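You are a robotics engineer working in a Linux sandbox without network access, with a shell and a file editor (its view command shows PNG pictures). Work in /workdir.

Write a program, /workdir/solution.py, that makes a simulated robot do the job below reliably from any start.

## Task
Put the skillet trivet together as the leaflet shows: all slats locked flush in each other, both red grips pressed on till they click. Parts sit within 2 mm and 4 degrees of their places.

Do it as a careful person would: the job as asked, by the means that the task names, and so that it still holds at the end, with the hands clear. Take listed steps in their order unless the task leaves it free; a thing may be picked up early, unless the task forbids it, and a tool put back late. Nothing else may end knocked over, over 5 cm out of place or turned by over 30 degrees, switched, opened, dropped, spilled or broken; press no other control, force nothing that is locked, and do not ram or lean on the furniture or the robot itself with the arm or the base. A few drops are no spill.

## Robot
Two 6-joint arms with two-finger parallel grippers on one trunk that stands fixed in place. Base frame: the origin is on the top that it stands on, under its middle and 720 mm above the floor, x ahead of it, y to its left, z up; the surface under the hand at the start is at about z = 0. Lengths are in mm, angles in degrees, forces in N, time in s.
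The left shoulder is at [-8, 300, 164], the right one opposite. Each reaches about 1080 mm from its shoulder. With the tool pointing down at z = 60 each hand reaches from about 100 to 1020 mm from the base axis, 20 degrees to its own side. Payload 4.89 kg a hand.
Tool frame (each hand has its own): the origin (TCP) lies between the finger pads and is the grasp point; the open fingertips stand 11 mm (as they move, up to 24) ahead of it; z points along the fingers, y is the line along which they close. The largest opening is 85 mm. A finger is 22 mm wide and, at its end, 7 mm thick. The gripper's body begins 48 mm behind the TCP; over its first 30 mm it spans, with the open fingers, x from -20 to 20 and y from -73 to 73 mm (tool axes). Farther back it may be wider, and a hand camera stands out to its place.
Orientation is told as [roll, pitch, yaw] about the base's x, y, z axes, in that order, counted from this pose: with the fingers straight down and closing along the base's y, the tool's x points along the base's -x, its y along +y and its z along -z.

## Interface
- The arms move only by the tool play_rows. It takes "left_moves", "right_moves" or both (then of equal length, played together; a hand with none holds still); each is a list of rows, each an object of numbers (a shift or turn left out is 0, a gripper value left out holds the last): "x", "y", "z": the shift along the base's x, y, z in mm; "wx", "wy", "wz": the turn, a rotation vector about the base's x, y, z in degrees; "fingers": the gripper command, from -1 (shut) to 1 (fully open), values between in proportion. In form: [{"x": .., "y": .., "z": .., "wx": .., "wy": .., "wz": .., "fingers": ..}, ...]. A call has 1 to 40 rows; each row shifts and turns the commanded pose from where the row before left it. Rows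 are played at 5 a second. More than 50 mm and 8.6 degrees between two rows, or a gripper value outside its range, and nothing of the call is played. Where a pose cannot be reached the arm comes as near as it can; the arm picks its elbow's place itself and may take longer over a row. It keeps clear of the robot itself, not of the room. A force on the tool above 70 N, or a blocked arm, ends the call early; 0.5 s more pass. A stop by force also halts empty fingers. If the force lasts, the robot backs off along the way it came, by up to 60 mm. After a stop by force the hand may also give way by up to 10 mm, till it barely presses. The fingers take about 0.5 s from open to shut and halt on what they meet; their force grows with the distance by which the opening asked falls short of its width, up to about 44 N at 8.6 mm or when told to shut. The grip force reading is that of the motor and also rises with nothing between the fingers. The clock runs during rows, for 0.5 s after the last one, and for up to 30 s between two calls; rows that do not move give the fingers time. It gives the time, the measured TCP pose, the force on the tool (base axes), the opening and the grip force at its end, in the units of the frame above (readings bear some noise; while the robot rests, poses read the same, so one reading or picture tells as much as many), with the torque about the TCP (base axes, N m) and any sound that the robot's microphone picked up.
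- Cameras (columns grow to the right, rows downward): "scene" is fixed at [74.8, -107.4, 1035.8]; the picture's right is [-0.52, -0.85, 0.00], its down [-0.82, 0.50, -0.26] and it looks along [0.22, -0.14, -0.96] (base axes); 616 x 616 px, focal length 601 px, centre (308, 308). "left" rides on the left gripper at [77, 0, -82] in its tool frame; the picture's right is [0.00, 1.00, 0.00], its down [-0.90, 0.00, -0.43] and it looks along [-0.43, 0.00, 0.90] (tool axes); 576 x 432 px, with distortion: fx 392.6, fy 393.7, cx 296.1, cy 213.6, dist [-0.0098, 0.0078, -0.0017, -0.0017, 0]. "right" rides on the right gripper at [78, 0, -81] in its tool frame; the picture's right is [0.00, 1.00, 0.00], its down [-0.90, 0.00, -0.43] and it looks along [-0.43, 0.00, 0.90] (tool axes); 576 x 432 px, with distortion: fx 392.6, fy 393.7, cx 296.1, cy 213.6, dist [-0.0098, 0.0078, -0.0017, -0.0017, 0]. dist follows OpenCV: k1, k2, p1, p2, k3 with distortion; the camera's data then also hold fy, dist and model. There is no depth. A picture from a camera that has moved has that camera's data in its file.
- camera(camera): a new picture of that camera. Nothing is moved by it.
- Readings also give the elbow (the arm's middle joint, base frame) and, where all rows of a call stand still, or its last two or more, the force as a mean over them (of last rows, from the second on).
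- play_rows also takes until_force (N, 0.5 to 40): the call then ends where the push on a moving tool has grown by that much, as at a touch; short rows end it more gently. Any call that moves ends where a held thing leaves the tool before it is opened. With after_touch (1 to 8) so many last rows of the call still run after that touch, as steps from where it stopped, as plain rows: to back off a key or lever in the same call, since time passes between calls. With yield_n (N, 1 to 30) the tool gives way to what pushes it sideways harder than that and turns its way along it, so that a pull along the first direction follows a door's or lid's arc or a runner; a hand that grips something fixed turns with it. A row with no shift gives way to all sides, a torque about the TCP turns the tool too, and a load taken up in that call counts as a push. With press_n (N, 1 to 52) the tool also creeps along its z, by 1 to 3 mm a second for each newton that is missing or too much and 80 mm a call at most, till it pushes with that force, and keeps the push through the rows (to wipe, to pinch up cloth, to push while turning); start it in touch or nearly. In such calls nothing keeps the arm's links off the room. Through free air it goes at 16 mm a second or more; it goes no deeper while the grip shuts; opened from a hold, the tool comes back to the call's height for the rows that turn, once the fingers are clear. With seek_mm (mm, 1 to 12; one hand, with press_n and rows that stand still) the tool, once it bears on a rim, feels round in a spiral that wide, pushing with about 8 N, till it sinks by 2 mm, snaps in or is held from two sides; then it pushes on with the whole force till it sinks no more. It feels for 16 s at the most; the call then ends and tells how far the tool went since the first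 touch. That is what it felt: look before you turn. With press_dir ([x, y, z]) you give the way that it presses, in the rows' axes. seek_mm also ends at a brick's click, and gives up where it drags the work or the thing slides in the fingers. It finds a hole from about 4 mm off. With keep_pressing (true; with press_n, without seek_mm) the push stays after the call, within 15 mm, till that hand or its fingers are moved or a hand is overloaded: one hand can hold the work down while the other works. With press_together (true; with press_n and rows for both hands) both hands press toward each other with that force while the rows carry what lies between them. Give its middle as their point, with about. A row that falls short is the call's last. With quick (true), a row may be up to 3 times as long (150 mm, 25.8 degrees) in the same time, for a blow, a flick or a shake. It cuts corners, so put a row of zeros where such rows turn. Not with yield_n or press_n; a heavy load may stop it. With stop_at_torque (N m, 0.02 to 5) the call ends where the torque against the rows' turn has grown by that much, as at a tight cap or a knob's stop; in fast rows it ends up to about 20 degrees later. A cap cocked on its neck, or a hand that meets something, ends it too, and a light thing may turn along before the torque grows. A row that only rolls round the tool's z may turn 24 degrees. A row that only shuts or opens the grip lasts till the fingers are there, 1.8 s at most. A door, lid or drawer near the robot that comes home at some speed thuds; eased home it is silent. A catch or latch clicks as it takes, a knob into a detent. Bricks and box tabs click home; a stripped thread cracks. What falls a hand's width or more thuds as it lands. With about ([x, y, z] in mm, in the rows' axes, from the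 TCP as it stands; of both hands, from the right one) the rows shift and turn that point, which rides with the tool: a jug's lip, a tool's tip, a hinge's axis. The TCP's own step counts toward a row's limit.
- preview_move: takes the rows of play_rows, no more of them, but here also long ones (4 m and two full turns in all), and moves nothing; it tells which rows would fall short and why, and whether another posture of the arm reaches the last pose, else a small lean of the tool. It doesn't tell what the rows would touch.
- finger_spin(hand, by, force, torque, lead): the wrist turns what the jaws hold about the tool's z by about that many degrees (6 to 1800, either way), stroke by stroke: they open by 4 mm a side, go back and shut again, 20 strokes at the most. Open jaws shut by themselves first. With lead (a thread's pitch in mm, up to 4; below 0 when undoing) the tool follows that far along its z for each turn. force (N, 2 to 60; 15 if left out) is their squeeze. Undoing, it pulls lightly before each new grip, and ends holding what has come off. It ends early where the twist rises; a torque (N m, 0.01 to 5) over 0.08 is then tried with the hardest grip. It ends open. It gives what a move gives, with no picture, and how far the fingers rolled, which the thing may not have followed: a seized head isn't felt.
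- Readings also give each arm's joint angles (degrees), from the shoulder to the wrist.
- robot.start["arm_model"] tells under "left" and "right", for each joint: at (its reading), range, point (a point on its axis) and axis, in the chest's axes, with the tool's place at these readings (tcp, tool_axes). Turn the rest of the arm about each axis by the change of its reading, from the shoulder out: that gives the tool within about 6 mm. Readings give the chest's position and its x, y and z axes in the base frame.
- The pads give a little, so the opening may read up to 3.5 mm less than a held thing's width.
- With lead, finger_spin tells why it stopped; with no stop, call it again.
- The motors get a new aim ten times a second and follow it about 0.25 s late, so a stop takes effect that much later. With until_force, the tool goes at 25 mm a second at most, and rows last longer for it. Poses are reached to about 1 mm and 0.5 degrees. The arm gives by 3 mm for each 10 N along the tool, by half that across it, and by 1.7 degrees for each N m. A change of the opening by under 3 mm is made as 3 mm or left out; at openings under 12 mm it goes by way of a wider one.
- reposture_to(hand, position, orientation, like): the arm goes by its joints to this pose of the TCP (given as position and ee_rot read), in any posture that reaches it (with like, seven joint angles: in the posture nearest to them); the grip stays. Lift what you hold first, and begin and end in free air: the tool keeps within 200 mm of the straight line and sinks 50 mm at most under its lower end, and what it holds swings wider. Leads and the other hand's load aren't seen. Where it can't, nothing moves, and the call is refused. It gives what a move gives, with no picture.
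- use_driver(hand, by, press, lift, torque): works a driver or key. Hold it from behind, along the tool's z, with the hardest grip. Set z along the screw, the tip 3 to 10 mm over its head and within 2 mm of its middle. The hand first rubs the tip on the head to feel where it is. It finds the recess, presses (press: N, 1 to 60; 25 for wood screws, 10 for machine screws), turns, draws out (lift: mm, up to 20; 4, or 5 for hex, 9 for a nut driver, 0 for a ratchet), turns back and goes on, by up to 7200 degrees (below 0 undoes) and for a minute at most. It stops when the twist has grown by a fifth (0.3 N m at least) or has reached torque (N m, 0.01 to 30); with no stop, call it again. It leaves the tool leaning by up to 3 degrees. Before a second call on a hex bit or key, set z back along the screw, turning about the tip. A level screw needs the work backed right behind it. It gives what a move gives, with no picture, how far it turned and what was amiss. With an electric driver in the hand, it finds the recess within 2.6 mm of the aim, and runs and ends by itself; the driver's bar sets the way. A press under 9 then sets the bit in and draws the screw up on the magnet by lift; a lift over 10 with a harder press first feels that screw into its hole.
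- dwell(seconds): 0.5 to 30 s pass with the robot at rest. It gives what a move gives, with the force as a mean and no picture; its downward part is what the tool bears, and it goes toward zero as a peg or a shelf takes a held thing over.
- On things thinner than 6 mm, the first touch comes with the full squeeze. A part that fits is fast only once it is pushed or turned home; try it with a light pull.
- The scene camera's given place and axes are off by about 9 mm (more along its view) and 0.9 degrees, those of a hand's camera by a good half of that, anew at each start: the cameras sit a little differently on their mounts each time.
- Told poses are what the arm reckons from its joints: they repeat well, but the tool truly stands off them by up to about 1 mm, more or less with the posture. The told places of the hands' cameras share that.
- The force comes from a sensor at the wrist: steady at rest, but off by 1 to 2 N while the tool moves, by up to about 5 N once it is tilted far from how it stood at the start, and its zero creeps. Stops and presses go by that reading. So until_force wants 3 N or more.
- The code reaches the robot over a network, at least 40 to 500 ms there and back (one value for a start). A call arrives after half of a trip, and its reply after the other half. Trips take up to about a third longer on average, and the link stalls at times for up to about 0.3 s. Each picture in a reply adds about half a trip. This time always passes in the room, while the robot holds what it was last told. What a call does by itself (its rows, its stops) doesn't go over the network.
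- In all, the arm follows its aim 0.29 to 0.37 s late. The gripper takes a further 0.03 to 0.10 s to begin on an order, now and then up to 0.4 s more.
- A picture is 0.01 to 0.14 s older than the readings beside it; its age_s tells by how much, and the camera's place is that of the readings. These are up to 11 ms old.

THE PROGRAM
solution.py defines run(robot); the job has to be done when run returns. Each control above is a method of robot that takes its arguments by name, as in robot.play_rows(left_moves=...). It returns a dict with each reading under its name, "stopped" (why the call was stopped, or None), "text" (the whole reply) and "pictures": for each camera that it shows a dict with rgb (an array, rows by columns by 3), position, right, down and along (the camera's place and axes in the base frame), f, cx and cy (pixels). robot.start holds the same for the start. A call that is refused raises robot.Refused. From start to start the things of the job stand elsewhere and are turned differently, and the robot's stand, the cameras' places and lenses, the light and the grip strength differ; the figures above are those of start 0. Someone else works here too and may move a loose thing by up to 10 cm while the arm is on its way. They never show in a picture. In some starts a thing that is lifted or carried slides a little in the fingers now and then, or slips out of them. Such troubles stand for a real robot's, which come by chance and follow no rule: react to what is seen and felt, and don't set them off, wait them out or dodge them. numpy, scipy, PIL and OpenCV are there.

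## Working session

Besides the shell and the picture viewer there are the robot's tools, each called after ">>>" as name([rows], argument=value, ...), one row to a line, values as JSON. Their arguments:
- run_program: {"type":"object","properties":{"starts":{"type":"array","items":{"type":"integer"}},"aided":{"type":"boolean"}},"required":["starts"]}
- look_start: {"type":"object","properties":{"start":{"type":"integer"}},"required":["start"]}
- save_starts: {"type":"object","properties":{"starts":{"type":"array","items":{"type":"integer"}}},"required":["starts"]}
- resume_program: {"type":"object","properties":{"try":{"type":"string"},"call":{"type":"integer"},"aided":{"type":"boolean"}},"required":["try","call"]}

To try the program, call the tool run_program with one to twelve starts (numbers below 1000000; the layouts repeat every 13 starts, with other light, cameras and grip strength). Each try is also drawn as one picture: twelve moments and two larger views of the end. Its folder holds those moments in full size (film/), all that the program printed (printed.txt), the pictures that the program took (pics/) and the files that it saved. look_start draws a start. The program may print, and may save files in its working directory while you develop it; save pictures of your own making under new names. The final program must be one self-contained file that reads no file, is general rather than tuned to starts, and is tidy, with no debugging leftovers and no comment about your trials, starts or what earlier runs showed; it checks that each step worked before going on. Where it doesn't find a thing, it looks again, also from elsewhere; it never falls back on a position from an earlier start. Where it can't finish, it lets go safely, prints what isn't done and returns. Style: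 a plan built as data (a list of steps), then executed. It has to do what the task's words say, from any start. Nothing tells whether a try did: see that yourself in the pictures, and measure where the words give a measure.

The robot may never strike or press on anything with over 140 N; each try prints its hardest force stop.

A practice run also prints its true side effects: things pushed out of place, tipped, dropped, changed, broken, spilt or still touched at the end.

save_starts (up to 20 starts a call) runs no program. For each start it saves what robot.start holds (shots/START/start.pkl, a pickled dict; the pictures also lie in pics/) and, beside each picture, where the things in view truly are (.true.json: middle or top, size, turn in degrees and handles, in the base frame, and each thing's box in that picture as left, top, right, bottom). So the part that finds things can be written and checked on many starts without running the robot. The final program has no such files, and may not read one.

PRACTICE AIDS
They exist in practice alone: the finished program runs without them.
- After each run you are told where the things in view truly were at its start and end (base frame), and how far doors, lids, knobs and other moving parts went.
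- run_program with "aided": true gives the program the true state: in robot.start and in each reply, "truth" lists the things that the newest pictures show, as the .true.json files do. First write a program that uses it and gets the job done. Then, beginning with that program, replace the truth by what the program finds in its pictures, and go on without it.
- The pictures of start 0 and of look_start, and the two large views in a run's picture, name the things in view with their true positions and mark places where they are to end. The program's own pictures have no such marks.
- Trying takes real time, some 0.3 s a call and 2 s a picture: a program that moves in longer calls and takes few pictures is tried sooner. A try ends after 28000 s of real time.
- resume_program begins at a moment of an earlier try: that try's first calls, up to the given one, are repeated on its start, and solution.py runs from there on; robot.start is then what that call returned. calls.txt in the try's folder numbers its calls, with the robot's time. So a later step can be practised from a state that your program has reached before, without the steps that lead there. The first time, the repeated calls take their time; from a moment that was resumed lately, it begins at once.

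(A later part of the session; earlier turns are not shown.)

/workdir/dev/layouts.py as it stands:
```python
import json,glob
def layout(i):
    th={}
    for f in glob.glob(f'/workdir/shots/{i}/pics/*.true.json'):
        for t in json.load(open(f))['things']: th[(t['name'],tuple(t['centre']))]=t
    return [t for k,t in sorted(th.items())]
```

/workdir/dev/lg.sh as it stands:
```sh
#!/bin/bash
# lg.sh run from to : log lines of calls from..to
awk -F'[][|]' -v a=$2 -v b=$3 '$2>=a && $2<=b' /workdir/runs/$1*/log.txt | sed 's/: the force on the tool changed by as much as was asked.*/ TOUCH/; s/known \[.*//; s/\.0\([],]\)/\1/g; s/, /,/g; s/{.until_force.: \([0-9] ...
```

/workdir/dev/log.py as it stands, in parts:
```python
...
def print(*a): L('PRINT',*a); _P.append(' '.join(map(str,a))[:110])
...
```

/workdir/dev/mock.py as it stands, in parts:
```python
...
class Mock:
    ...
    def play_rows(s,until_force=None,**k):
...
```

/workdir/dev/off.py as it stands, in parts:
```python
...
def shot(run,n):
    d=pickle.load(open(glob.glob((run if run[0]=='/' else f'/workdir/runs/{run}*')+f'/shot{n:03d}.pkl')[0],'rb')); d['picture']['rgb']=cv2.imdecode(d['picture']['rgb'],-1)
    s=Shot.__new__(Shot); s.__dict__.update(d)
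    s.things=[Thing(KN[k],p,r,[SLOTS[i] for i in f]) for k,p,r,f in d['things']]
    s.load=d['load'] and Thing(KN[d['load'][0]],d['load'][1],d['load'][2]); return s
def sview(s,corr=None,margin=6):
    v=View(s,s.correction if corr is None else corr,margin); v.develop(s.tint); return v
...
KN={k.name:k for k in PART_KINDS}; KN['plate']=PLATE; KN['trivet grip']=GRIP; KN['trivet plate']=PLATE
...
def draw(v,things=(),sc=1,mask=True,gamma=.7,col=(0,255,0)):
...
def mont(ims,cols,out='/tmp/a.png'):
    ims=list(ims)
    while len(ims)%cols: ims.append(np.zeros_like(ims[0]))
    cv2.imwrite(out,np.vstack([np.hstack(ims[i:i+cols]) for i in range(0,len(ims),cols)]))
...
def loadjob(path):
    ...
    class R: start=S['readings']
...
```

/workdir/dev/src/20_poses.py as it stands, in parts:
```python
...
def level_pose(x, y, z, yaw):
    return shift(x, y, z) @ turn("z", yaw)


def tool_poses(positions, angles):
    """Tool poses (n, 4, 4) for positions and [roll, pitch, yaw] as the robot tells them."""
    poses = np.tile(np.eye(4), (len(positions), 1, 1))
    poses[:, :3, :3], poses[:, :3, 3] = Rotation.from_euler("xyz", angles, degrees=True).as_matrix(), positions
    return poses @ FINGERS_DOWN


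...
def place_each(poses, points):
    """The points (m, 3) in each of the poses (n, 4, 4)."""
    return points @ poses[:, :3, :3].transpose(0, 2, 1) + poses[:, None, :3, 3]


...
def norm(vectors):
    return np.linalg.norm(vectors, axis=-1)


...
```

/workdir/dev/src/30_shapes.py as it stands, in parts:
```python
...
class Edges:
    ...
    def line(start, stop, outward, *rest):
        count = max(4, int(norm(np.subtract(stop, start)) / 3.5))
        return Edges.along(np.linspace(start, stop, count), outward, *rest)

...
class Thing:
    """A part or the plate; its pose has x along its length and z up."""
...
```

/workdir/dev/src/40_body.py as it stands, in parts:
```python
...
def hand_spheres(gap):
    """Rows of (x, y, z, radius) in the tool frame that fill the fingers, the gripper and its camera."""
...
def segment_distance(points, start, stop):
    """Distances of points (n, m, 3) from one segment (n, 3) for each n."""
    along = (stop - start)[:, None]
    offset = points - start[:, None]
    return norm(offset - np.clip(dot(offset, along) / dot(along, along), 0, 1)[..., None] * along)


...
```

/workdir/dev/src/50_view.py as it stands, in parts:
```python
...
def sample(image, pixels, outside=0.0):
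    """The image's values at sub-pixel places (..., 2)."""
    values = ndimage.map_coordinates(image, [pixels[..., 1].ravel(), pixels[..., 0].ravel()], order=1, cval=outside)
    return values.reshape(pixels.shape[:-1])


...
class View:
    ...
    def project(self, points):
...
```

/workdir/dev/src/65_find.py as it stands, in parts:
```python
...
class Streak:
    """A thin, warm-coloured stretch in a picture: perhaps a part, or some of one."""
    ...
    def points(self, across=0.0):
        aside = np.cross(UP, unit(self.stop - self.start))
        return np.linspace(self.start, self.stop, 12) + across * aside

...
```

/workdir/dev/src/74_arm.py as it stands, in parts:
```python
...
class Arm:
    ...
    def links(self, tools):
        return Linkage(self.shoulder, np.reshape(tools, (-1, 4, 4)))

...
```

View /tmp/a.png

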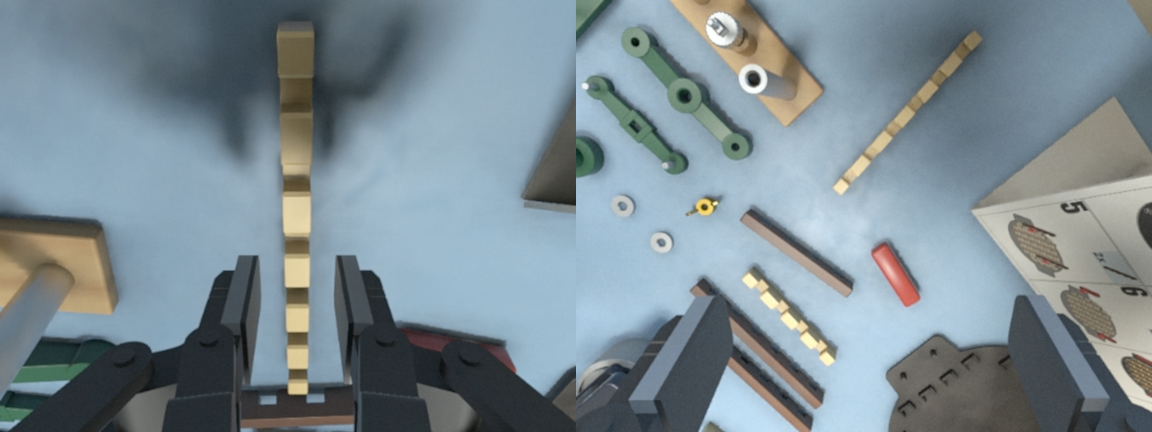

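```bash
cd /workdir; W=150 dev/lg.sh 013_start12 322 400 | grep -v -E "parts|plate N|plate 0|PREVIEW" | cut -c1-140; python3 - <<'E'
exec(open('/workdir/dev/off.py').read())
for t in layout(12): print(t['name'],t['centre'],t['yaw'],end='; ') if t['name'] in KN else 0
E
```

```text
[322|583]   r 3  [322.8,-126.6,85.7] [0.2,-11.9,-177.1] F [-0.3,-0.3,-0.7] gap 0.0  
[322|583] PRESS right False
[322|583]   route right [345,-13.1,230,0,24,133.1] 3 False 0.0s
[324|585]   r 3  [361.7,-124,78.4] [0,-0.1,-177.1] F [-0.9,0.3,0.6] gap 0.0  
[326|588]   r 11  [344.8,-13.2,230.2] [-0.1,24.1,133.1] F [0.3,0.1,0.6] gap 0.0  
[327|588] SHOT 50 right [344.8,-13.2,230.2,-0.1,24.1,133.1]
[327|588] CHECK 8 True 1.00 0.93 ends 2,0 [ 0.17  0.05 -0.09 -0.01 -0.06 -0.14]
[327|588] STEP seat part 10,a long dark slat
[328|591]   l 3  [596.5,109.9,379.6] [0.1,0.2,65.7] F [-0.1,-1.2,-0.8] gap 26.0  
[330|595]   r 11  [217.2,12.8,620.1] [0.2,-0.2,148.2] F [0,-0.2,-0.3] gap 0.0  
[330|595]   park right True 0.2s
[332|600]   l 19  [75,-214.6,79.2] [0,-0.1,-70.8] F [0.1,-1.4,0.5] gap 26.0  
[333|600] SHOT 51 left [75,-214.6,79.2,0,-0.1,-70.8]
[334|602]   l 2  [75.3,-213.8,79.1] [0,-0.1,-70.7] F [-0.6,-0.9,0.7] gap 26.0  
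[334|602]    - lds(85.9,-246.2,11.0)@-70.8 lost 0
[335|606]   l 10 uf8 [75.3,-214.2,33.3] [0,-0.1,-70.8] F [-1.1,-0.6,0.4] gap 26.0  
[336|607]   l 3  [75.3,-214.1,33.3] [0,-0.1,-70.7] F [-1,0.6,2.5] gap 12.0  
[337|609]   l 3  [75,-213.3,78.1] [0,0.2,-70.7] F [-0.2,-0.8,-1.5] gap 12.0  
[337|609] PICKED left lds(85.9,-246.2,11.0)@-70.8 cost 16.1 grasp [-34,0,22.2,0,0,0] open 26
[339|612]   l 11  [295.7,-162.6,79.8] [-0.2,-0.1,2.5] F [-0.8,-0.6,-0.4] gap 0.0 stopped in row 11 (left hand): the held thing left the tool
[339|612] PRINT seat part 10,a long dark slat: the long dark slat slipped out of the left hand
[339|612]    - lds(329.3,-161.2,57.6)@2.5 lost 0
[340|614]   l 3  [295.6,-162.3,110.2] [-0.1,-0.2,2.5] F [0,-0.5,-0.4] gap 0.0  
[342|618]   l 13  [597.1,109.9,379.8] [0.1,0.3,40.6] F [-0.7,-1.2,-0.9] gap 0.0  
[342|618]   park left True 0.1s
[344|621]   r 9  [458.2,-190.1,500.1] [0,-0.2,108.3] F [-0.9,0.4,0.5] gap 0.0  
[344|621]   park right True 0.1s
[344|621] RECOVER  0.2s
[345|623]   l 3  [596.9,109.7,379.8] [-0.1,0.3,40.5] F [-0.5,-0.9,-1.2] gap 26.0  
[345|623]   park right False 0.3s
[345|623]   park right False 0.1s
[345|623]   park right False 0.3s
[345|623]   park right False 0.1s
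[345|623]   park right False 0.3s
[345|623]   park right False 0.1s
[345|623]   park right False 0.3s
[345|623]   park right False 0.1s
[345|623]   park right False 0.3s
[345|623]   park right False 0.1s
[345|623]   park right False 0.3s
[345|623]   park right False 0.1s
[345|623]   park right False 0.3s
[345|623]   park right False 0.1s
[345|623]   park right False 0.3s
[345|623]   park right False 0.1s
[345|623] NO PICK 4
[345|623] STAGING lds(-172.4,-251.8,11.0)@-19.1 [('left',48,'lds(123.7,-168.9,11.0)@90.7'),('left',50,'lds(133.5,-169.3,11.0)@-82.5')] 0.7s
[345|623]   park right False 0.2s
[345|623]   park right False 0.1s
[345|623]   park right False 0.2s
[345|623]   park right False 0.1s
[345|623]   park right False 0.3s
[345|623]   park right False 0.1s
[345|623]   route left [-80.4,-283.5,76.7,0,15,-19.1] 3 False 0.0s
[345|623]   park right False 0.2s
[345|623]   park right False 0.1s
[345|623]   park right False 0.2s
[345|623]   park right False 0.1s
[345|623]   park right False 0.2s
[345|623]   park right False 0.1s
[345|623]   park right False 0.3s
[345|623]   park right False 0.1s
[345|623]   route left [-80.4,-283.5,76.7,0,15,-19.1] 3 False 0.0s
[345|623]   park right False 0.2s
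[345|623]   park right False 0.1s
[345|623] NO PICK 112
[345|623]   park right False 0.2s
[347|633]   r 5  [567.4,-235.6,379.6] [-0.2,0.2,98.1] F [-0.3,0,0.6] gap 0.0  
[347|633]   park right True 0.1s
[347|633]   route left [-161.7,-195.8,340,-0,24,-1] None True 1.4s
[347|633]   park right False 0.2s
[347|633]   route left [-120.8,-133.1,340,0,24,-64.1] None True 2.2s
[347|633]   park right False 0.2s
[347|633]   park right False 0.1s
[347|633]   park right False 0.2s
[349|640]   r 6  [597.4,-109.4,500.5] [0.1,0.1,108] F [-0.2,-0.5,-0.1] gap 0.0  
[349|640]   park right True 0.1s
[349|640]   route left [-98.1,-170.3,340,0,24,-92.4] 4 True 1.1s
[351|644]   l 8  [359.4,23.6,419.6] [-0.1,0,7.9] F [-0.2,-0.7,0.4] gap 26.0  
[352|644]   park right False 0.2s
[352|644]   route left [-161,-210.5,340,0,0,179.8] None True 1.9s
[352|644]   park right False 0.2s
[352|644]   route left [-160.8,-223.4,340,0,0,-149.3] None True 2.3s
[352|644]   park right False 0.3s
[352|644]   route left [-87.3,-197.9,340,0,0,151.9] 4 True 1.7s
[354|653]   l 7  [149.2,-64.8,350.6] [-0.2,-0.1,36.3] F [-0.1,-0.9,0.7] gap 26.0  
[355|653]   park right False 0.2s
[355|653]   park right False 0.1s
[355|653]   park right False 0.2s
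[355|653]   park right False 0.1s
[355|653]   park right False 0.2s
[355|653]   route left [-41.8,-218.2,340,0,0,-139.6] 3 True 0.1s
[357|659]   l 16  [18,-100.6,349.9] [0.3,0.4,-76.5] F [0.5,-1.3,0.6] gap 26.0  
[358|659]   park right False 0.1s
[358|659]   park right False 0.1s
[358|659]   park right False 0.2s
[358|659]   park right False 0.1s
[360|665]   l 19  [94.5,-108.1,340.7] [-0.2,11.9,54.3] F [-0.1,0,1] gap 26.0  
[361|665] SHOT 52 left [94.5,-108.1,340.7,-0.2,11.9,54.3]
[363|670]   l 12  [-144.6,-157.7,338.7] [-0.1,23.8,-13.4] F [0.4,-0.4,-0.5] gap 26.0  
[364|670] SHOT 53 left [-144.6,-157.7,338.7,-0.1,23.8,-13.4]
[364|670]   park right False 0.4s
[364|670]   park right False 0.1s
[364|670]   park right False 0.3s
[364|670]   park right False 0.1s
[364|670]   park right False 0.3s
[364|670]   park right False 0.1s
[364|670]   park right False 0.3s
[364|670]   park right False 0.1s
[364|670]   park right False 0.3s
[364|670]   park right False 0.1s
[364|670]   park right False 0.3s
[364|670]   park right False 0.1s
[364|670]   park right False 0.3s
[364|670]   park right False 0.1s
[364|670]   park right False 0.3s
[364|670]   park right False 0.1s
[364|670] NO PICK 5
[364|670] STAGING lds(-172.4,-251.7,11.0)@-19.1 [('left',40,'lds(161.3,-166,11.0)@111.8'),('left',40,'lds(162.8,-144.1,11.0)@-76.1')] 0.7s
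[364|670]   park right False 0.4s
[364|670]   park right False 0.1s
[364|670]   park right False 0.3s
[364|670]   park right False 0.1s
[364|670]   park right False 0.2s
[364|670]   park right False 0.1s
[364|670]   park right False 0.2s
[364|670]   park right False 0.1s
[364|670]   park right False 0.3s
[364|670]   park right False 0.1s
[364|670]   park right False 0.4s
[364|670]   park right False 0.1s
[364|670]   park right False 0.1s
[364|670]   park right False 0.1s
[364|670]   park right False 0.1s
[364|670]   park right False 0.1s
[364|670] NO PICK 111
[364|670]   park right False 0.4s
[364|670]   park right False 0.1s
[364|670]   park right False 0.1s
[364|670]   park right False 0.1s
[364|670]   park right False 0.4s
[364|670]   park right False 0.1s
[364|670]   park right False 0.1s
[364|670]   park right False 0.1s
[364|670] NO PICK 25
[364|670] CLEAR_AWAY False 1.5s
[366|682]   l 3  [-191.5,-187.7,340.3] [-0.2,24.2,-22.9] F [0.5,-0.5,-1.1] gap 26.0  
[367|682] SHOT 54 left [-191.5,-187.7,340.3,-0.2,24.2,-22.9]
[369|685]   l 4  [-223.9,-201.3,340] [0.5,23.9,-0.6] F [0.4,-0.2,-1] gap 26.0  
[370|685] SHOT 55 left [-223.9,-201.3,340,0.5,23.9,-0.6]
[370|685]   route left [-136.9,-264,80.7,0,-10,160.9] 3 False 0.0s
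[370|685]   park right False 0.4s
[370|685]   park right False 0.1s
[370|685]   route left [-133.7,-265.1,81.5,0,-20,160.9] 3 False 0.0s
[370|685]   park right False 0.4s
[370|685]   park right False 0.1s
[370|685]   route left [-108.1,-273.9,79.2,0,0,160.9] 3 False 0.0s
[370|685]   park right False 0.4s
[370|685]   park right False 0.1s
[370|685]   park right False 0.4s
[370|685]   park right False 0.1s
[370|685]   route left [-136.9,-264,80.7,0,-10,160.9] 3 False 0.0s
[370|685]   park right False 0.4s
[370|685]   park right False 0.1s
[370|685]   route left [-133.7,-265.1,81.5,0,-20,160.9] 3 False 0.0s
[370|685]   park right False 0.4s
[370|685]   park right False 0.1s
[370|685]   route left [-108.1,-273.9,79.2,0,0,160.9] 3 False 0.0s
[370|685]   park right False 0.4s
[370|685]   park right False 0.1s
[370|685]   park right False 0.4s
[370|685]   park right False 0.1s
[370|685] NO PICK 5
[370|685] STAGING lds(-172.4,-251.7,11.0)@-19.1 [('left',35,'lds(154.5,-166.5,11.0)@-56.8'),('left',36,'lds(132.5,-154.1,11.0)@89.4')] 0.7s
[370|685]   route left [-167.4,-253.4,76.7,0,-15,160.9] 3 False 0.0s
[370|685]   park right False 0.4s
[370|685]   park right False 0.1s
[370|685]   route left [-138.4,-263.4,76.7,0,-15,160.9] 3 False 0.0s
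[370|685]   park right False 0.4s
[370|685]   park right False 0.1s
[370|685]   route left [-85.4,-281.8,74.7,0,0,-19.1] 3 False 0.0s
[370|685]   park right False 0.2s
[370|685]   park right False 0.1s
[370|685]   route left [-162.8,-255,77,-0,-30,160.9] 3 False 0.0s
[370|685]   park right False 0.4s
[370|685]   park right False 0.1s
[370|685]   route left [-167.4,-253.4,76.7,0,-15,160.9] 3 False 0.0s
[370|685]   park right False 0.3s
[370|685]   park right False 0.1s
[370|685]   route left [-138.4,-263.4,76.7,0,-15,160.9] 3 False 0.0s
[370|685]   park right False 0.4s
[370|685]   park right False 0.1s
[370|685]   route left [-85.4,-281.8,74.7,0,0,-19.1] 3 False 0.0s
[370|685]   park right False 0.2s
[370|685]   park right False 0.1s
[370|685]   route left [-162.8,-255,77,-0,-30,160.9] 3 False 0.0s
[370|685]   park right False 0.4s
[370|685]   park right False 0.1s
[370|685] NO PICK 112
[373|698]   l 7  [-177.9,-277.4,340.8] [-0.3,24,42.9] F [1,0.2,0.1] gap 26.0  
[374|698] SHOT 56 left [-177.9,-277.4,340.8,-0.3,24,42.9]
[374|698]    - lds(-172.4,-251.7,11.0)@-19.1 lost 1
[376|702]   l 4  [-210.2,-264.9,339.4] [0.1,12.3,49.3] F [1.3,-0.6,0.2] gap 26.0  
[377|702] SHOT 57 left [-210.2,-264.9,339.4,0.1,12.3,49.3]
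[379|706]   l 9  [-164.6,-214.8,340.1] [-0.1,-0.3,1.6] F [-1.1,-0.9,0.4] gap 26.0  
[380|706] SHOT 58 left [-164.6,-214.8,340.1,-0.1,-0.3,1.6]
[382|710]   l 6  [-68.6,-177.8,339.8] [0,12,24.9] F [-0.1,-1.4,0.3] gap 26.0  
[383|710] SHOT 59 left [-68.6,-177.8,339.8,0,12,24.9]
[383|710]   park right False 0.1s
[383|710]   park right False 0.1s
[383|710]   park right False 0.2s
[383|710]   park right False 0.1s
[383|710]   park right False 0.2s
[383|710]   park right False 0.1s
[383|710]   park right False 0.1s
[383|710]   route right [60.1,-39.9,620,0,0,168] None True 0.2s
[383|710]   park right False 0.2s
[383|710]   park right False 0.2s
[383|710]   park right False 0.1s
[383|710]   park right False 0.1s
[383|710]   park right False 0.1s
[383|710]   park right False 0.1s
[383|710]   route right [60.1,-39.9,620,0,0,168] None True 0.2s
[383|710]   park right False 0.3s
[383|710]   park right False 0.2s
[383|710]   park right False 0.1s
[383|710]   park right False 0.1s
[383|710]   park right False 0.1s
[383|710]   park right False 0.1s
[383|710]   park right False 0.1s
[385|716]   l 3  [-67.8,-212.5,259.7] [0,12,26.7] F [0.3,-0.4,0.2] gap 26.0  
[386|716] SHOT 60 left [-67.8,-212.5,259.7,0,12,26.7]
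[386|716]   park right False 0.2s
[386|716]   park right False 0.1s
[386|716]   route right [60.1,-39.9,620,0,0,168] None True 0.1s
[386|716]   park right False 0.2s
[386|716]   route right [60.1,-39.9,620,0,0,108] None True 0.1s
[386|716]   park right False 0.2s
[387|716]   route right [60.1,-39.9,620,0,0,108] None True 0.1s
[387|716]   park right False 0.3s
[387|716]   route right [60.1,-39.9,620,0,0,108] None True 0.1s
[387|716]   park right False 0.2s
[387|716]   park right False 0.1s
[387|716]   park right False 0.1s
[389|724]   r 12  [591.4,-325.9,500.4] [0.1,0.1,28.2] F [0.1,0.9,0.5] gap 0.0  
[389|724]   park right True 0.2s
[390|724]   park right False 0.2s
[390|724]   park right False 0.1s
[390|724]   park right False 0.2s
[390|724]   park right False 0.1s
[390|724]   park right False 0.1s
[390|724]   park right False 0.1s
[390|724]   park right False 0.1s
[390|724]   park right False 0.1s
[392|729]   l 13  [-16.4,-153.3,340.9] [-0.3,12,-63.3] F [-0.7,-1.5,-0.6] gap 26.0  
[393|729] SHOT 61 left [-16.4,-153.3,340.9,-0.3,12,-63.3]
[393|729] LOCATE 4 lds(-172.4,-251.7,11.0)@-19.1 -> None 0.3s
[393|729]   route left [458.5,190.1,380,0,0,-55.7] 3 True 0.1s
[395|735]   l 5  [16.8,-99.7,349.8] [0.4,0.2,-76.5] F [-0.2,-0.6,0.5] gap 26.0  
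[397|739]   l 15  [458.1,190,380.4] [-0.3,-0.2,-55.8] F [-0.3,-1.1,0.8] gap 26.0  
[397|739]   park left True 0.5s
[399|743]   r 14  [414.2,-190.4,340.5] [0.2,23.7,104] F [1.1,0.7,0.6] gap 0.0  
[400|743] SHOT 62 right [414.2,-190.4,340.5,0.2,23.7,104]
long dark slat [86.0, -246.0, 11.0] 109.0; long dark slat [173.0, 186.0, 11.0] -93.0; long dark slat [369.0, 184.0, 11.0] -90.0; long dark slat [415.0, -433.0, 11.0] -89.0; long pale slat [116.0, 25.0, 11.0] 96.0; long pale slat [280.0, -410.0, 11.0] -92.0; long pale slat [384.0, -406.0, 11.0] -90.0; long pale slat [578.0, 217.0, 11.0] 175.0; short dark slat [325.0, -410.0, 11.0] -91.0; short dark slat [328.0, 223.0, 11.0] 98.0; short pale slat [205.0, -377.0, 11.0] -99.0; short pale slat [242.0, 157.0, 11.0] -112.0; trivet grip [449.0, 119.0, 10.0] -138.0; trivet grip [551.0, -375.0, 10.0] -115.0; trivet plate [327.0, -109.0, 10.0] -87.0; 
```

```bash
cd /workdir; grep -n -B3 -E "\+ lds\(-17" runs/013_start12/log.txt | cut -c1-150; grep -E "SURVEY" runs/013_start*/log.txt; grep -h -E "^\[[0-9|]*\] +\+ " runs/01[23]_start*/log.txt | awk -F'err' '{print $2" "$1}' | python3 -c "
import sys,re
for l in sys.stdin:
    m=re.match(r'\[([-0-9.]+), ([-0-9.]+), ([-0-9.]+)\]',l)
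    if not m or abs(float(m[1]))+abs(float(m[2]))>8: print(l.strip())
"
```

```text
153-[90|172]   l 14  [6.6, -138.8, 340.6] [0.2, 23.7, -12.1] F [1.2, -0.1, -0.8] gap 85.2  
154-[91|172] SHOT 23 left [6.6, -138.8, 340.6, 0.2, 23.7, -12.1]
155-[91|172]    plate 0.27 1.00 p(327.6,-109.3,4.0)@-87.0 err[0.6, -0.3, 0.0] known [-3.1   1.81  0.81  0.47  0.04  0.  ] 0.45
156:[91|172]    + lds(-172.0,-251.7,11.0)@-19.0 err[-258.0, -5.7, 52.0]
runs/013_start0/log.txt:[67|113] SURVEY done 14
runs/013_start11/log.txt:[94|148] SURVEY done 14
runs/013_start12/log.txt:[91|172] SURVEY done 15
runs/013_start3/log.txt:[62|101] SURVEY done 14
runs/013_start4/log.txt:[84|183] SURVEY done 14
runs/013_start5/log.txt:[92|204] SURVEY done 14
runs/013_start6/log.txt:[69|132] SURVEY done 14
runs/013_start7/log.txt:[78|140] SURVEY done 14
runs/013_start8/log.txt:[74|135] SURVEY done 14
runs/013_start9/log.txt:[72|114] SURVEY done 14
[-42.9, -680.8, 89.5] [65|92]    + rg(491.1,-652.8,10.0)@49.5
[-8.1, 25.0, 1.5] [461|819]    + sds(325.9,-527.0,11.0)@178.5
[123.8, 151.8, 6.7] [59|94]    + sds/180(230.8,165.8,11.0)@102.7
[5.2, -5.4, -14.3] [634|1146]    + sps(15.2,-226.4,11.0)@58.7
[-258.0, -5.7, 52.0] [91|172]    + lds(-172.0,-251.7,11.0)@-19.0
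```

```bash
cd /workdir; grep -l "sds/180(230.8" runs/01*/log.txt; grep -l "rg(491.1" runs/01*/log.txt; cat > /tmp/t.py <<'E'
exec(open('/workdir/dev/off.py').read())
s=shot('013_start12',23); v=sview(s); t=Thing(LONG_DARK,level_pose(-172,-251.7,11,-19))
f=fit(v,t,(2,2,.6,.5,.3,1)); print(f.in_view,f.support,f.ends_found)
st=Streak(*t.top()[[0,-1]]); print([np.max([sample(v.table, v.project(st.points(way * a))) for a in (12, 18, 24, 32)],axis=0).mean() for way in (-1, 1)])
mont([draw(v,[t]),draw(sview(shot('013_start12',56)),[t]),draw(sview(shot('013_start12',62)),[])],3)
E
python3 /tmp/t.py
```

```text
runs/012_start7/log.txt
runs/012_start1/log.txt
0.9516129032258065 0.9674251018594845 1
[np.float32(0.0), np.float32(0.75)]
```

View /tmp/a.png

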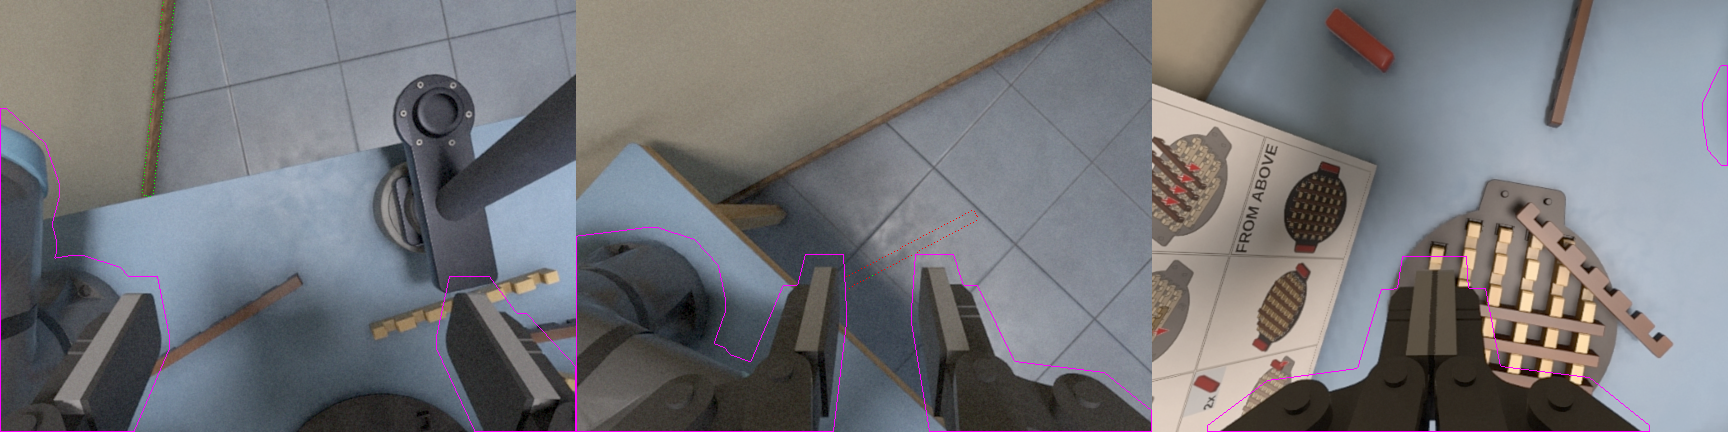

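```bash
cd /workdir; W=210 dev/lg.sh 013_start8 440 505 | grep -v -E "parts|plate N" | uniq | cut -c1-200 | awk '!(/park right False/ && seen++>3)'
```

```text
[440|687]   r 2  [372,-281.4,74.7] [0.1,-19.9,-90.8] F [1.3,0.5,-0.9] gap 22.0  
[441|689]   r 3  [372,-281.4,74.7] [0.1,-19.9,-90.8] F [1.2,0.7,-0.8] gap 0.0  
[443|690]   r 4  [371.9,-320.9,73] [0,0,-90.7] F [0.2,-0.2,0] gap 0.0  
[444|694]   r 20 uf15 [372.3,-320.9,54.2] [0,-0.1,-90.7] F [0.7,0,1] gap 0.0 stopped in row 13 (right hand) TOUCH
[445|695]   r 2  [371.5,-320.8,84.1] [-0.1,-0.1,-90.7] F [0,0,-0.5] gap 0.0  
[445|695] PRESS right False
[447|697]   r 6  [328.2,-351.8,230.6] [0.3,24.1,-77.2] F [-1.1,-1.2,0.7] gap 0.0  
[448|697] SHOT 57 right [328.2,-351.8,230.6,0.3,24.1,-77.2]
[448|697]    plate 0.60 1.00 p(287,-319.6,4.0)@-0.7 err[-0,0.4,0.3] 
[448|697] CHECK 11 True 0.88 0.96 ends 1,0 [-0.4   0.18 -0.   -0.01  0.01  0.34]
[448|697] STEP seat part 13,a red grip
[449|699]   l 3  [527.9,150.2,380] [0.3,0,-176.7] F [0.7,-0.5,-0.6] gap 36.0  
[449|699]   route left [442.2,-46.6,80.3,0,20,96.4] 3 False 0.0s
[451|704]   r 18  [290.1,-21.5,379.7] [-0.3,-0.1,28.2] F [0.5,-0.4,-0.4] gap 0.0  
[451|704]   park right True 1.2s
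[453|711]   l 30  [405.7,26,90.4] [0.1,1.4,50.7] F [1,-0.6,-0.3] gap 36.0  
[455|714]   l 10  [442.1,-46.8,80.3] [0,19.8,96.7] F [0.6,-0.4,-0.3] gap 36.0  
[456|714] SHOT 58 left [442.1,-46.8,80.3,-0,19.8,96.7]
[456|714]    - rg(445.2,-73.2,10.0)@-83.5 lost 1
[457|717]   l 10 uf8 [442.5,-46.9,33.8] [0,19.8,96.6] F [0.7,-0.8,-0.2] gap 36.0  
[458|718]   l 3  [442.5,-46.8,33.9] [0,19.8,96.6] F [0.9,-0.6,0.2] gap 22.0  
[459|720]   l 3  [442.5,-46.9,80.5] [0,19.8,96.6] F [0.3,-0.6,-0.6] gap 22.0  
[459|720] PICKED left rg(445.2,-73.2,10.0)@-83.5 cost 34.7 grasp [-26.8,0,24.3,0,20,180] open 36
[461|722]   r 5  [190.1,-62.4,499.9] [0,0,38.2] F [0.4,-0.1,-0.1] gap 0.0  
[461|722]   park right True 0.5s
[463|726]   l 16  [145.2,-290.2,80.5] [-0.3,20,89.6] F [3.2,0.9,-0.1] gap 22.0  
[464|726] SHOT 59 left [145.2,-290.2,80.5,-0.3,20,89.6]
[464|726]    plate 0.18 1.00 p(286.9,-319.5,4.0)@-0.6 err[-0.1,0.5,0.4] 
[465|728]   l 2  [145.2,-290.5,80.7] [0,19.8,89.6] F [8.1,4.1,0.3] gap 22.0  
[466|729]   l 2  [144.9,-291.1,80.4] [-0.1,19.9,89.7] F [8.9,5.9,1.6] gap 22.0  
[467|730]   l 2  [144.8,-291.1,80.2] [-0.3,20.1,89.5] F [11.2,5.7,1.3] gap 22.0  
[468|731]   l 2  [144.7,-291.5,80.2] [0.4,19.9,89.8] F [12.4,6.6,1.7] gap 22.0  
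[468|731] AIM 12 [144.2,-291.2,42,0,20,89.4] now [144.7,-291.5,80.2,0.4,19.9,89.8]
[469|734]   l 14 uf12 [145.6,-293.2,56.3] [0.5,21,90.4] F [4,-0.4,0.3] gap 22.3 stopped in row 13 (left hand) TOUCH
[469|734] PRINT seat part 13,a red grip: the red grip didn't go into its slot
[470|735]   l 3  [145.1,-292.8,94.2] [0.5,20.6,90.3] F [2.9,-0.2,-1.8] gap 22.3  
[472|737]   r 3  [125.9,-45.6,499.6] [-0.2,0,48.2] F [0.4,0,0] gap 0.0  
[472|737]   park right True 0.2s
[474|738]   l 4  [98.3,-241.1,79.8] [-0.3,20.1,71.5] F [0.7,-0.8,0.3] gap 22.0  
[475|738] SHOT 60 left [98.3,-241.1,79.8,-0.3,20.1,71.5]
[475|738]    plate 0.14 1.00 p(287,-319.6,4.0)@-0.7 err[-0,0.4,0.3] 
[475|738] LOOKS_FREE True 0.2s
[476|743]   l 16 uf12 [98.7,-241,38.9] [-0.3,20.1,71.6] F [0.3,-1.2,1.2] gap 22.0 stopped in row 16 (left hand) TOUCH
[476|743]    - rg(90.4,-266.3,15.0)@-108.3 lost 1
[477|744]   l 3  [98.7,-241,38.9] [-0.3,20.1,71.6] F [0.3,-0.8,0.6] gap 36.0  
[478|746]   l 3  [98.6,-240.9,73.6] [-0.3,20.1,71.6] F [0.8,-0.5,0.4] gap 36.0  
[478|746] SET_DOWN  0.5s
[480|750]   l 18  [527,150,378.9] [0.2,-0.1,128.1] F [0.7,-0.6,-1.2] gap 36.0  
[480|750]   park left True 0.1s
[482|752]   r 7  [304.6,-128.5,380] [0,-0.1,18] F [0,-0.2,0] gap 0.0  
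[482|752]   park right True 0.1s
[482|752] RECOVER  0.7s
[484|756]   r 9  [226.8,-212.9,340.2] [0.1,24.2,55.6] F [1.3,0.3,-0.5] gap 0.0  
[485|756] SHOT 61 right [226.8,-212.9,340.2,0.1,24.2,55.6]
[485|756]    plate 0.66 1.00 p(286.5,-319.6,4.0)@-0.7 err[-0.5,0.4,0.3] 
[485|756]    + rg(88.9,-266.9,10.0)@71.8 err[-1.1,0.1,-0.2]
[485|756]   route right [-184.2,-128.8,380,0,0,-165.6] None True 1.5s
[485|756]   route right [162.7,-138,620,0,0,74.4] 3 True 0.0s
[487|760]   r 3  [226.6,-212.5,430.3] [0.1,24.1,55.6] F [1.4,-0.2,-0.8] gap 0.0  
[489|762]   r 7  [162.9,-138,619.8] [-0.1,0.1,74.5] F [0.1,-0.4,-0.3] gap 0.0  
[489|762]   park right True 2.6s
[491|770]   l 34  [86.4,-279.2,82.5] [0,-20.2,-107.8] F [0.6,-0.9,0.8] gap 36.0  
[492|770] SHOT 62 left [86.4,-279.2,82.5,0,-20.2,-107.8]
[492|770]    plate 0.10 0.99 p(286.6,-319.7,4.0)@-0.7 err[-0.4,0.3,0.3] 
[493|771]   l 2  [86.9,-279.2,80.3] [-0.1,-20.2,-108.2] F [0.5,-1,0.6] gap 36.0  
[494|772]   l 2  [85.1,-279.1,80.4] [-0.1,-20.2,-108.2] F [0.9,-0.9,0.8] gap 36.0  
[495|774]   l 2  [86.6,-279.1,80.3] [-0.1,-20.2,-108.2] F [0.6,-0.9,0.5] gap 36.0  
[495|774]    - rg(90,-266.9,10.0)@71.9 lost 1
[496|776]   l 10 uf8 [86.6,-279.5,33.5] [-0.1,-20.2,-108.2] F [0.6,-1.2,0.7] gap 36.0  
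[497|778]   l 3  [86.6,-279.5,33.5] [-0.1,-20.2,-108.3] F [0.6,-1.1,1.2] gap 22.0  
[498|779]   l 3  [86.6,-279.3,81.1] [-0.1,-20.2,-108.3] F [0.2,-0.7,-0.4] gap 22.0  
[498|779] PICKED left rg(90,-266.9,10.0)@71.9 cost 44.4 grasp [-13.2,0,24.3,0,-20,180] open 36
[500|781]   r 3  [113,-124.6,620.3] [0.2,-0.1,84.1] F [0.8,-0.2,0.3] gap 0.0  
[500|781]   park right True 0.2s
[501|781] PREVIEW left hand would fall short: row 2,3 (row 2: the arm would meet the robot's body; short by 5.0 mm and 1.0 degrees; no clear posture reaches the last pose from here)
[501|781] PRINT seat part 13,a red grip: the slot is out of this arm's reach
[502|782]   l 2  [86.5,-279.3,94.7] [-0.1,-20.2,-108.3] F [0.7,-0.8,0.1] gap 22.0  
[504|783]   l 3  [80.5,-280.6,79.3] [0.1,-19.8,-117.2] F [0.9,-0.7,0.5] gap 22.0  
[505|783] SHOT 63 left [80.5,-280.6,79.3,0.1,-19.8,-117.2]
[505|783]    plate 0.05 1.00 p(286.6,-319.8,4.0)@-0.7 err[-0.4,0.2,0.3] 
[505|783] LOOKS_FREE True 0.1s
```

```bash
cd /workdir; cat > /tmp/t.py <<'E'
exec(open('/workdir/dev/off.py').read())
j=loadjob('/workdir/runs/013_start8/survey.pkl'); L,R=j.arms
o=R.links(tool_poses([(190.1,-62.4,499.9)],[(0,0,38.2)])); print(o.angles)
for p,a in (((145.2,-290.2,80.5),(-0.3,20,89.6)),((145.1,-292.8,94.2),(0.5,20.6,90.3))):
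    T=tool_poses([p],[a]); h=hand_spheres(22); c=place_each(T,h[:,:3]); print(c[0,-4:])
    for name in ('foot','column','shoulder','upper'):
        a0,b0,r=o.capsules[name]; d=(segment_distance(c,a0,b0)-h[:,3]-r)[0]; print(name,a0,b0,d.min().round(1),h[d.argmin()])
mont([draw(sview(shot('013_start8',n)),[],mask=True) for n in (59,60,62)],3)
E
python3 /tmp/t.py; ls runs/013_start8/film
```

```text
[[ 49.39 -13.56  78.71  65.15  90.    11.19]]
[[ 144.9  -254.29  179.17]
 [ 144.79 -240.6   216.75]
 [ 144.4  -332.88  197.13]
 [ 144.52 -294.43  215.06]]
foot [[  60.1 -419.9    0. ]] [[  60.1 -419.9   44. ]] 57.4 [ 7.5  14.6  20.35  3.6 ]
column [[  60.1 -419.9   64. ]] [[  60.1 -419.9  184. ]] 29.9 [ 80.   0. -95.  32.]
shoulder [[  31.25 -395.17  164.  ]] [[ -59.85 -317.06  164.  ]] 41.3 [ 80.   0. -95.  32.]
upper [[ -44.67 -330.08  164.  ]] [[-105.73 -401.3   552.84]] 82.0 [  0.  50. -76.  21.]
[[ 145.82 -255.85  192.48]
 [ 146.1  -241.78  229.92]
 [ 146.15 -334.26  211.27]
 [ 146.21 -295.62  228.8 ]]
foot [[  60.1 -419.9    0. ]] [[  60.1 -419.9   44. ]] 57.6 [ 7.5  14.6  20.35  3.6 ]
column [[  60.1 -419.9   64. ]] [[  60.1 -419.9  184. ]] 32.4 [ 80.   0. -95.  32.]
shoulder [[  31.25 -395.17  164.  ]] [[ -59.85 -317.06  164.  ]] 46.4 [ 80.   0. -95.  32.]
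upper [[ -44.67 -330.08  164.  ]] [[-105.73 -401.3   552.84]] 81.2 [  0.  50. -76.  21.]
00_0s.png
01_46s.png
02_76s.png
03_126s.png
04_182s.png
05_259s.png
06_329s.png
07_460s.png
08_630s.png
09_825s.png
10_915s.png
11_1024s.png
```

View /workdir/runs/013_start8/film.png

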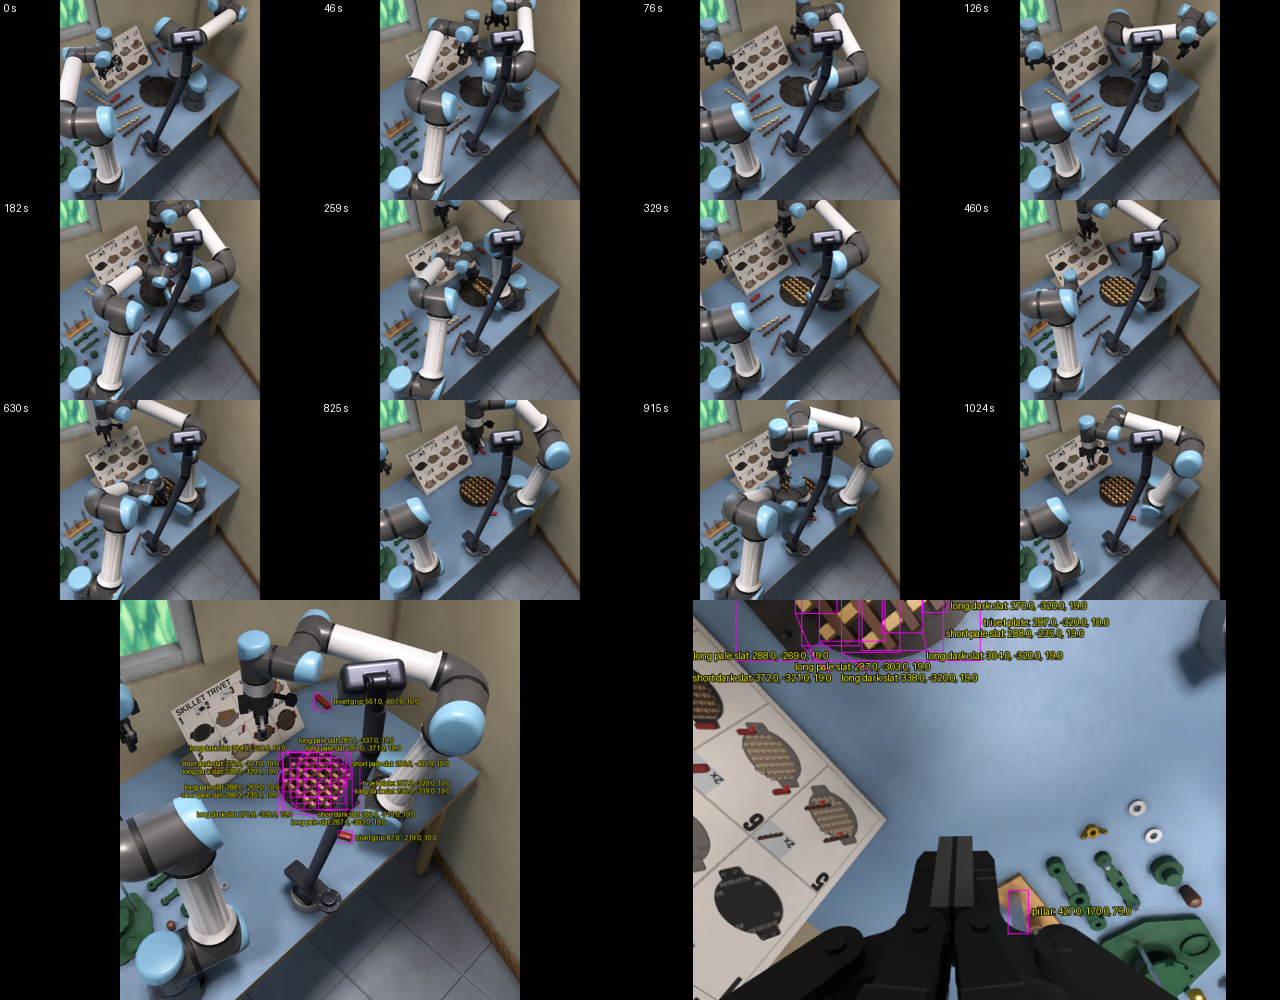

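```bash
cd /workdir; python3 - <<'E'
import cv2,numpy as np,glob
a=cv2.imread('/tmp/a.png')
fs=['runs/013_start8/film/11_1024s.png','runs/013_start8/film/09_825s.png','runs/013_start8/film/00_0s.png']
ims=[cv2.imread(f) for f in fs]; print([i.shape for i in ims])
s=ims[0].shape[0]/200
def crop(im,x0,y0,w): 
    c=im[int(y0*s):int((y0+w)*s),int(x0*s):int((x0+w)*s)]; return ((cv2.resize(c,(576,576),interpolation=cv2.INTER_CUBIC)/255.)**.6*255).astype('u1')
row=np.hstack([crop(ims[0],45,15,70),crop(ims[1],60,0,70),crop(ims[2],20,30,70)])
cv2.imwrite('/tmp/b.png',np.vstack([a,row]))
E
```

```text
[(400, 640, 3), (400, 640, 3), (400, 640, 3)]
```

View /tmp/b.png

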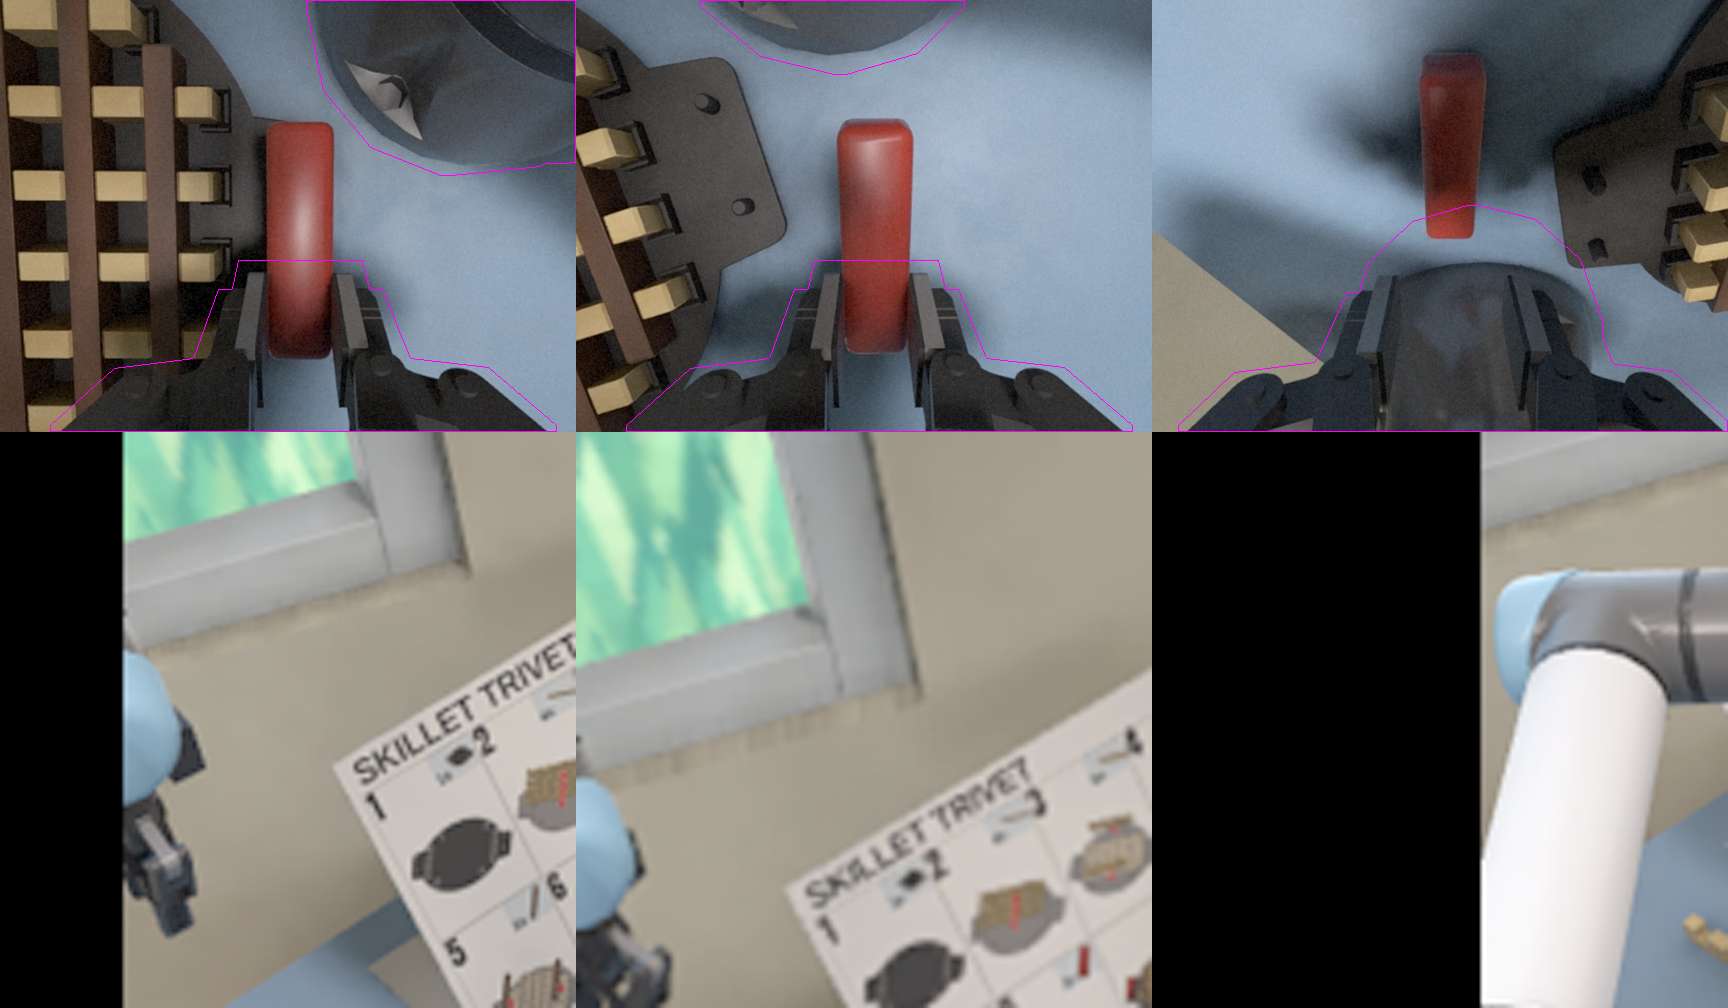

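```bash
cd /workdir; cat > solution.py <<'E'
import numpy as np
from scipy.spatial.transform import Rotation as R
np.set_printoptions(precision=1,suppress=True)
def run(robot):
    S={'x':0.0}; st={'r':robot.start}
    def go(rows,**k):
        st['r']=robot.play_rows(left_moves=rows,**k); return st['r']
    def FT():
        r=go([S,S,S]); return np.array(r['left_ft_force']),np.array(r['left_ft_torque'])*1000
    row=lambda v:dict(zip('xyz',map(float,v)))
    def probe(tag):
        F0,T0=FT(); p0=np.array(st['r']['left_position']); d=np.r_[np.array([60,-420])-p0[:2],0]; d/=np.linalg.norm(d)
        r=go([row(2*d)]*35,until_force=4)
        if 'asked' not in (r['stopped'] or ''): print(tag,'no touch',r['left_position'],(r['stopped'] or '')[:80])
        else:
            p1=r['left_position']; go([row(2.5*d),S]); F,T=FT(); F-=F0; T-=T0; p=np.array(st['r']['left_position']); a=st['r']['left_ee_rot']
            M=R.from_euler('xyz',a,degrees=True).as_matrix()@np.diag([-1,1,-1.])
            c=np.cross(F,T)/(F@F); u=F/np.linalg.norm(F)
            print(tag,p1,a,'F',F,'line(tool)',M.T@c,M.T@u,'base',p+c)
        go([row(p0-st['r']['left_position'])]if np.linalg.norm(p0-st['r']['left_position'])<45 else [row((p0-st['r']['left_position'])/2)]*2)
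    go([{'x':10.,'y':15.},S]); probe('as is')
    go([{'z':45.},S]); probe('45 up')
    go([{'z':-20.,'x':15.,'y':5.},S])
    go([{'wx':7.},{'wx':7.},{'wx':6.},S]); probe('level')
    for k in range(3):
        go([{'wz':-8.,'x':2.,'y':3.}]*3+[S]); probe('turned')
E
```

```text
(no output)
```

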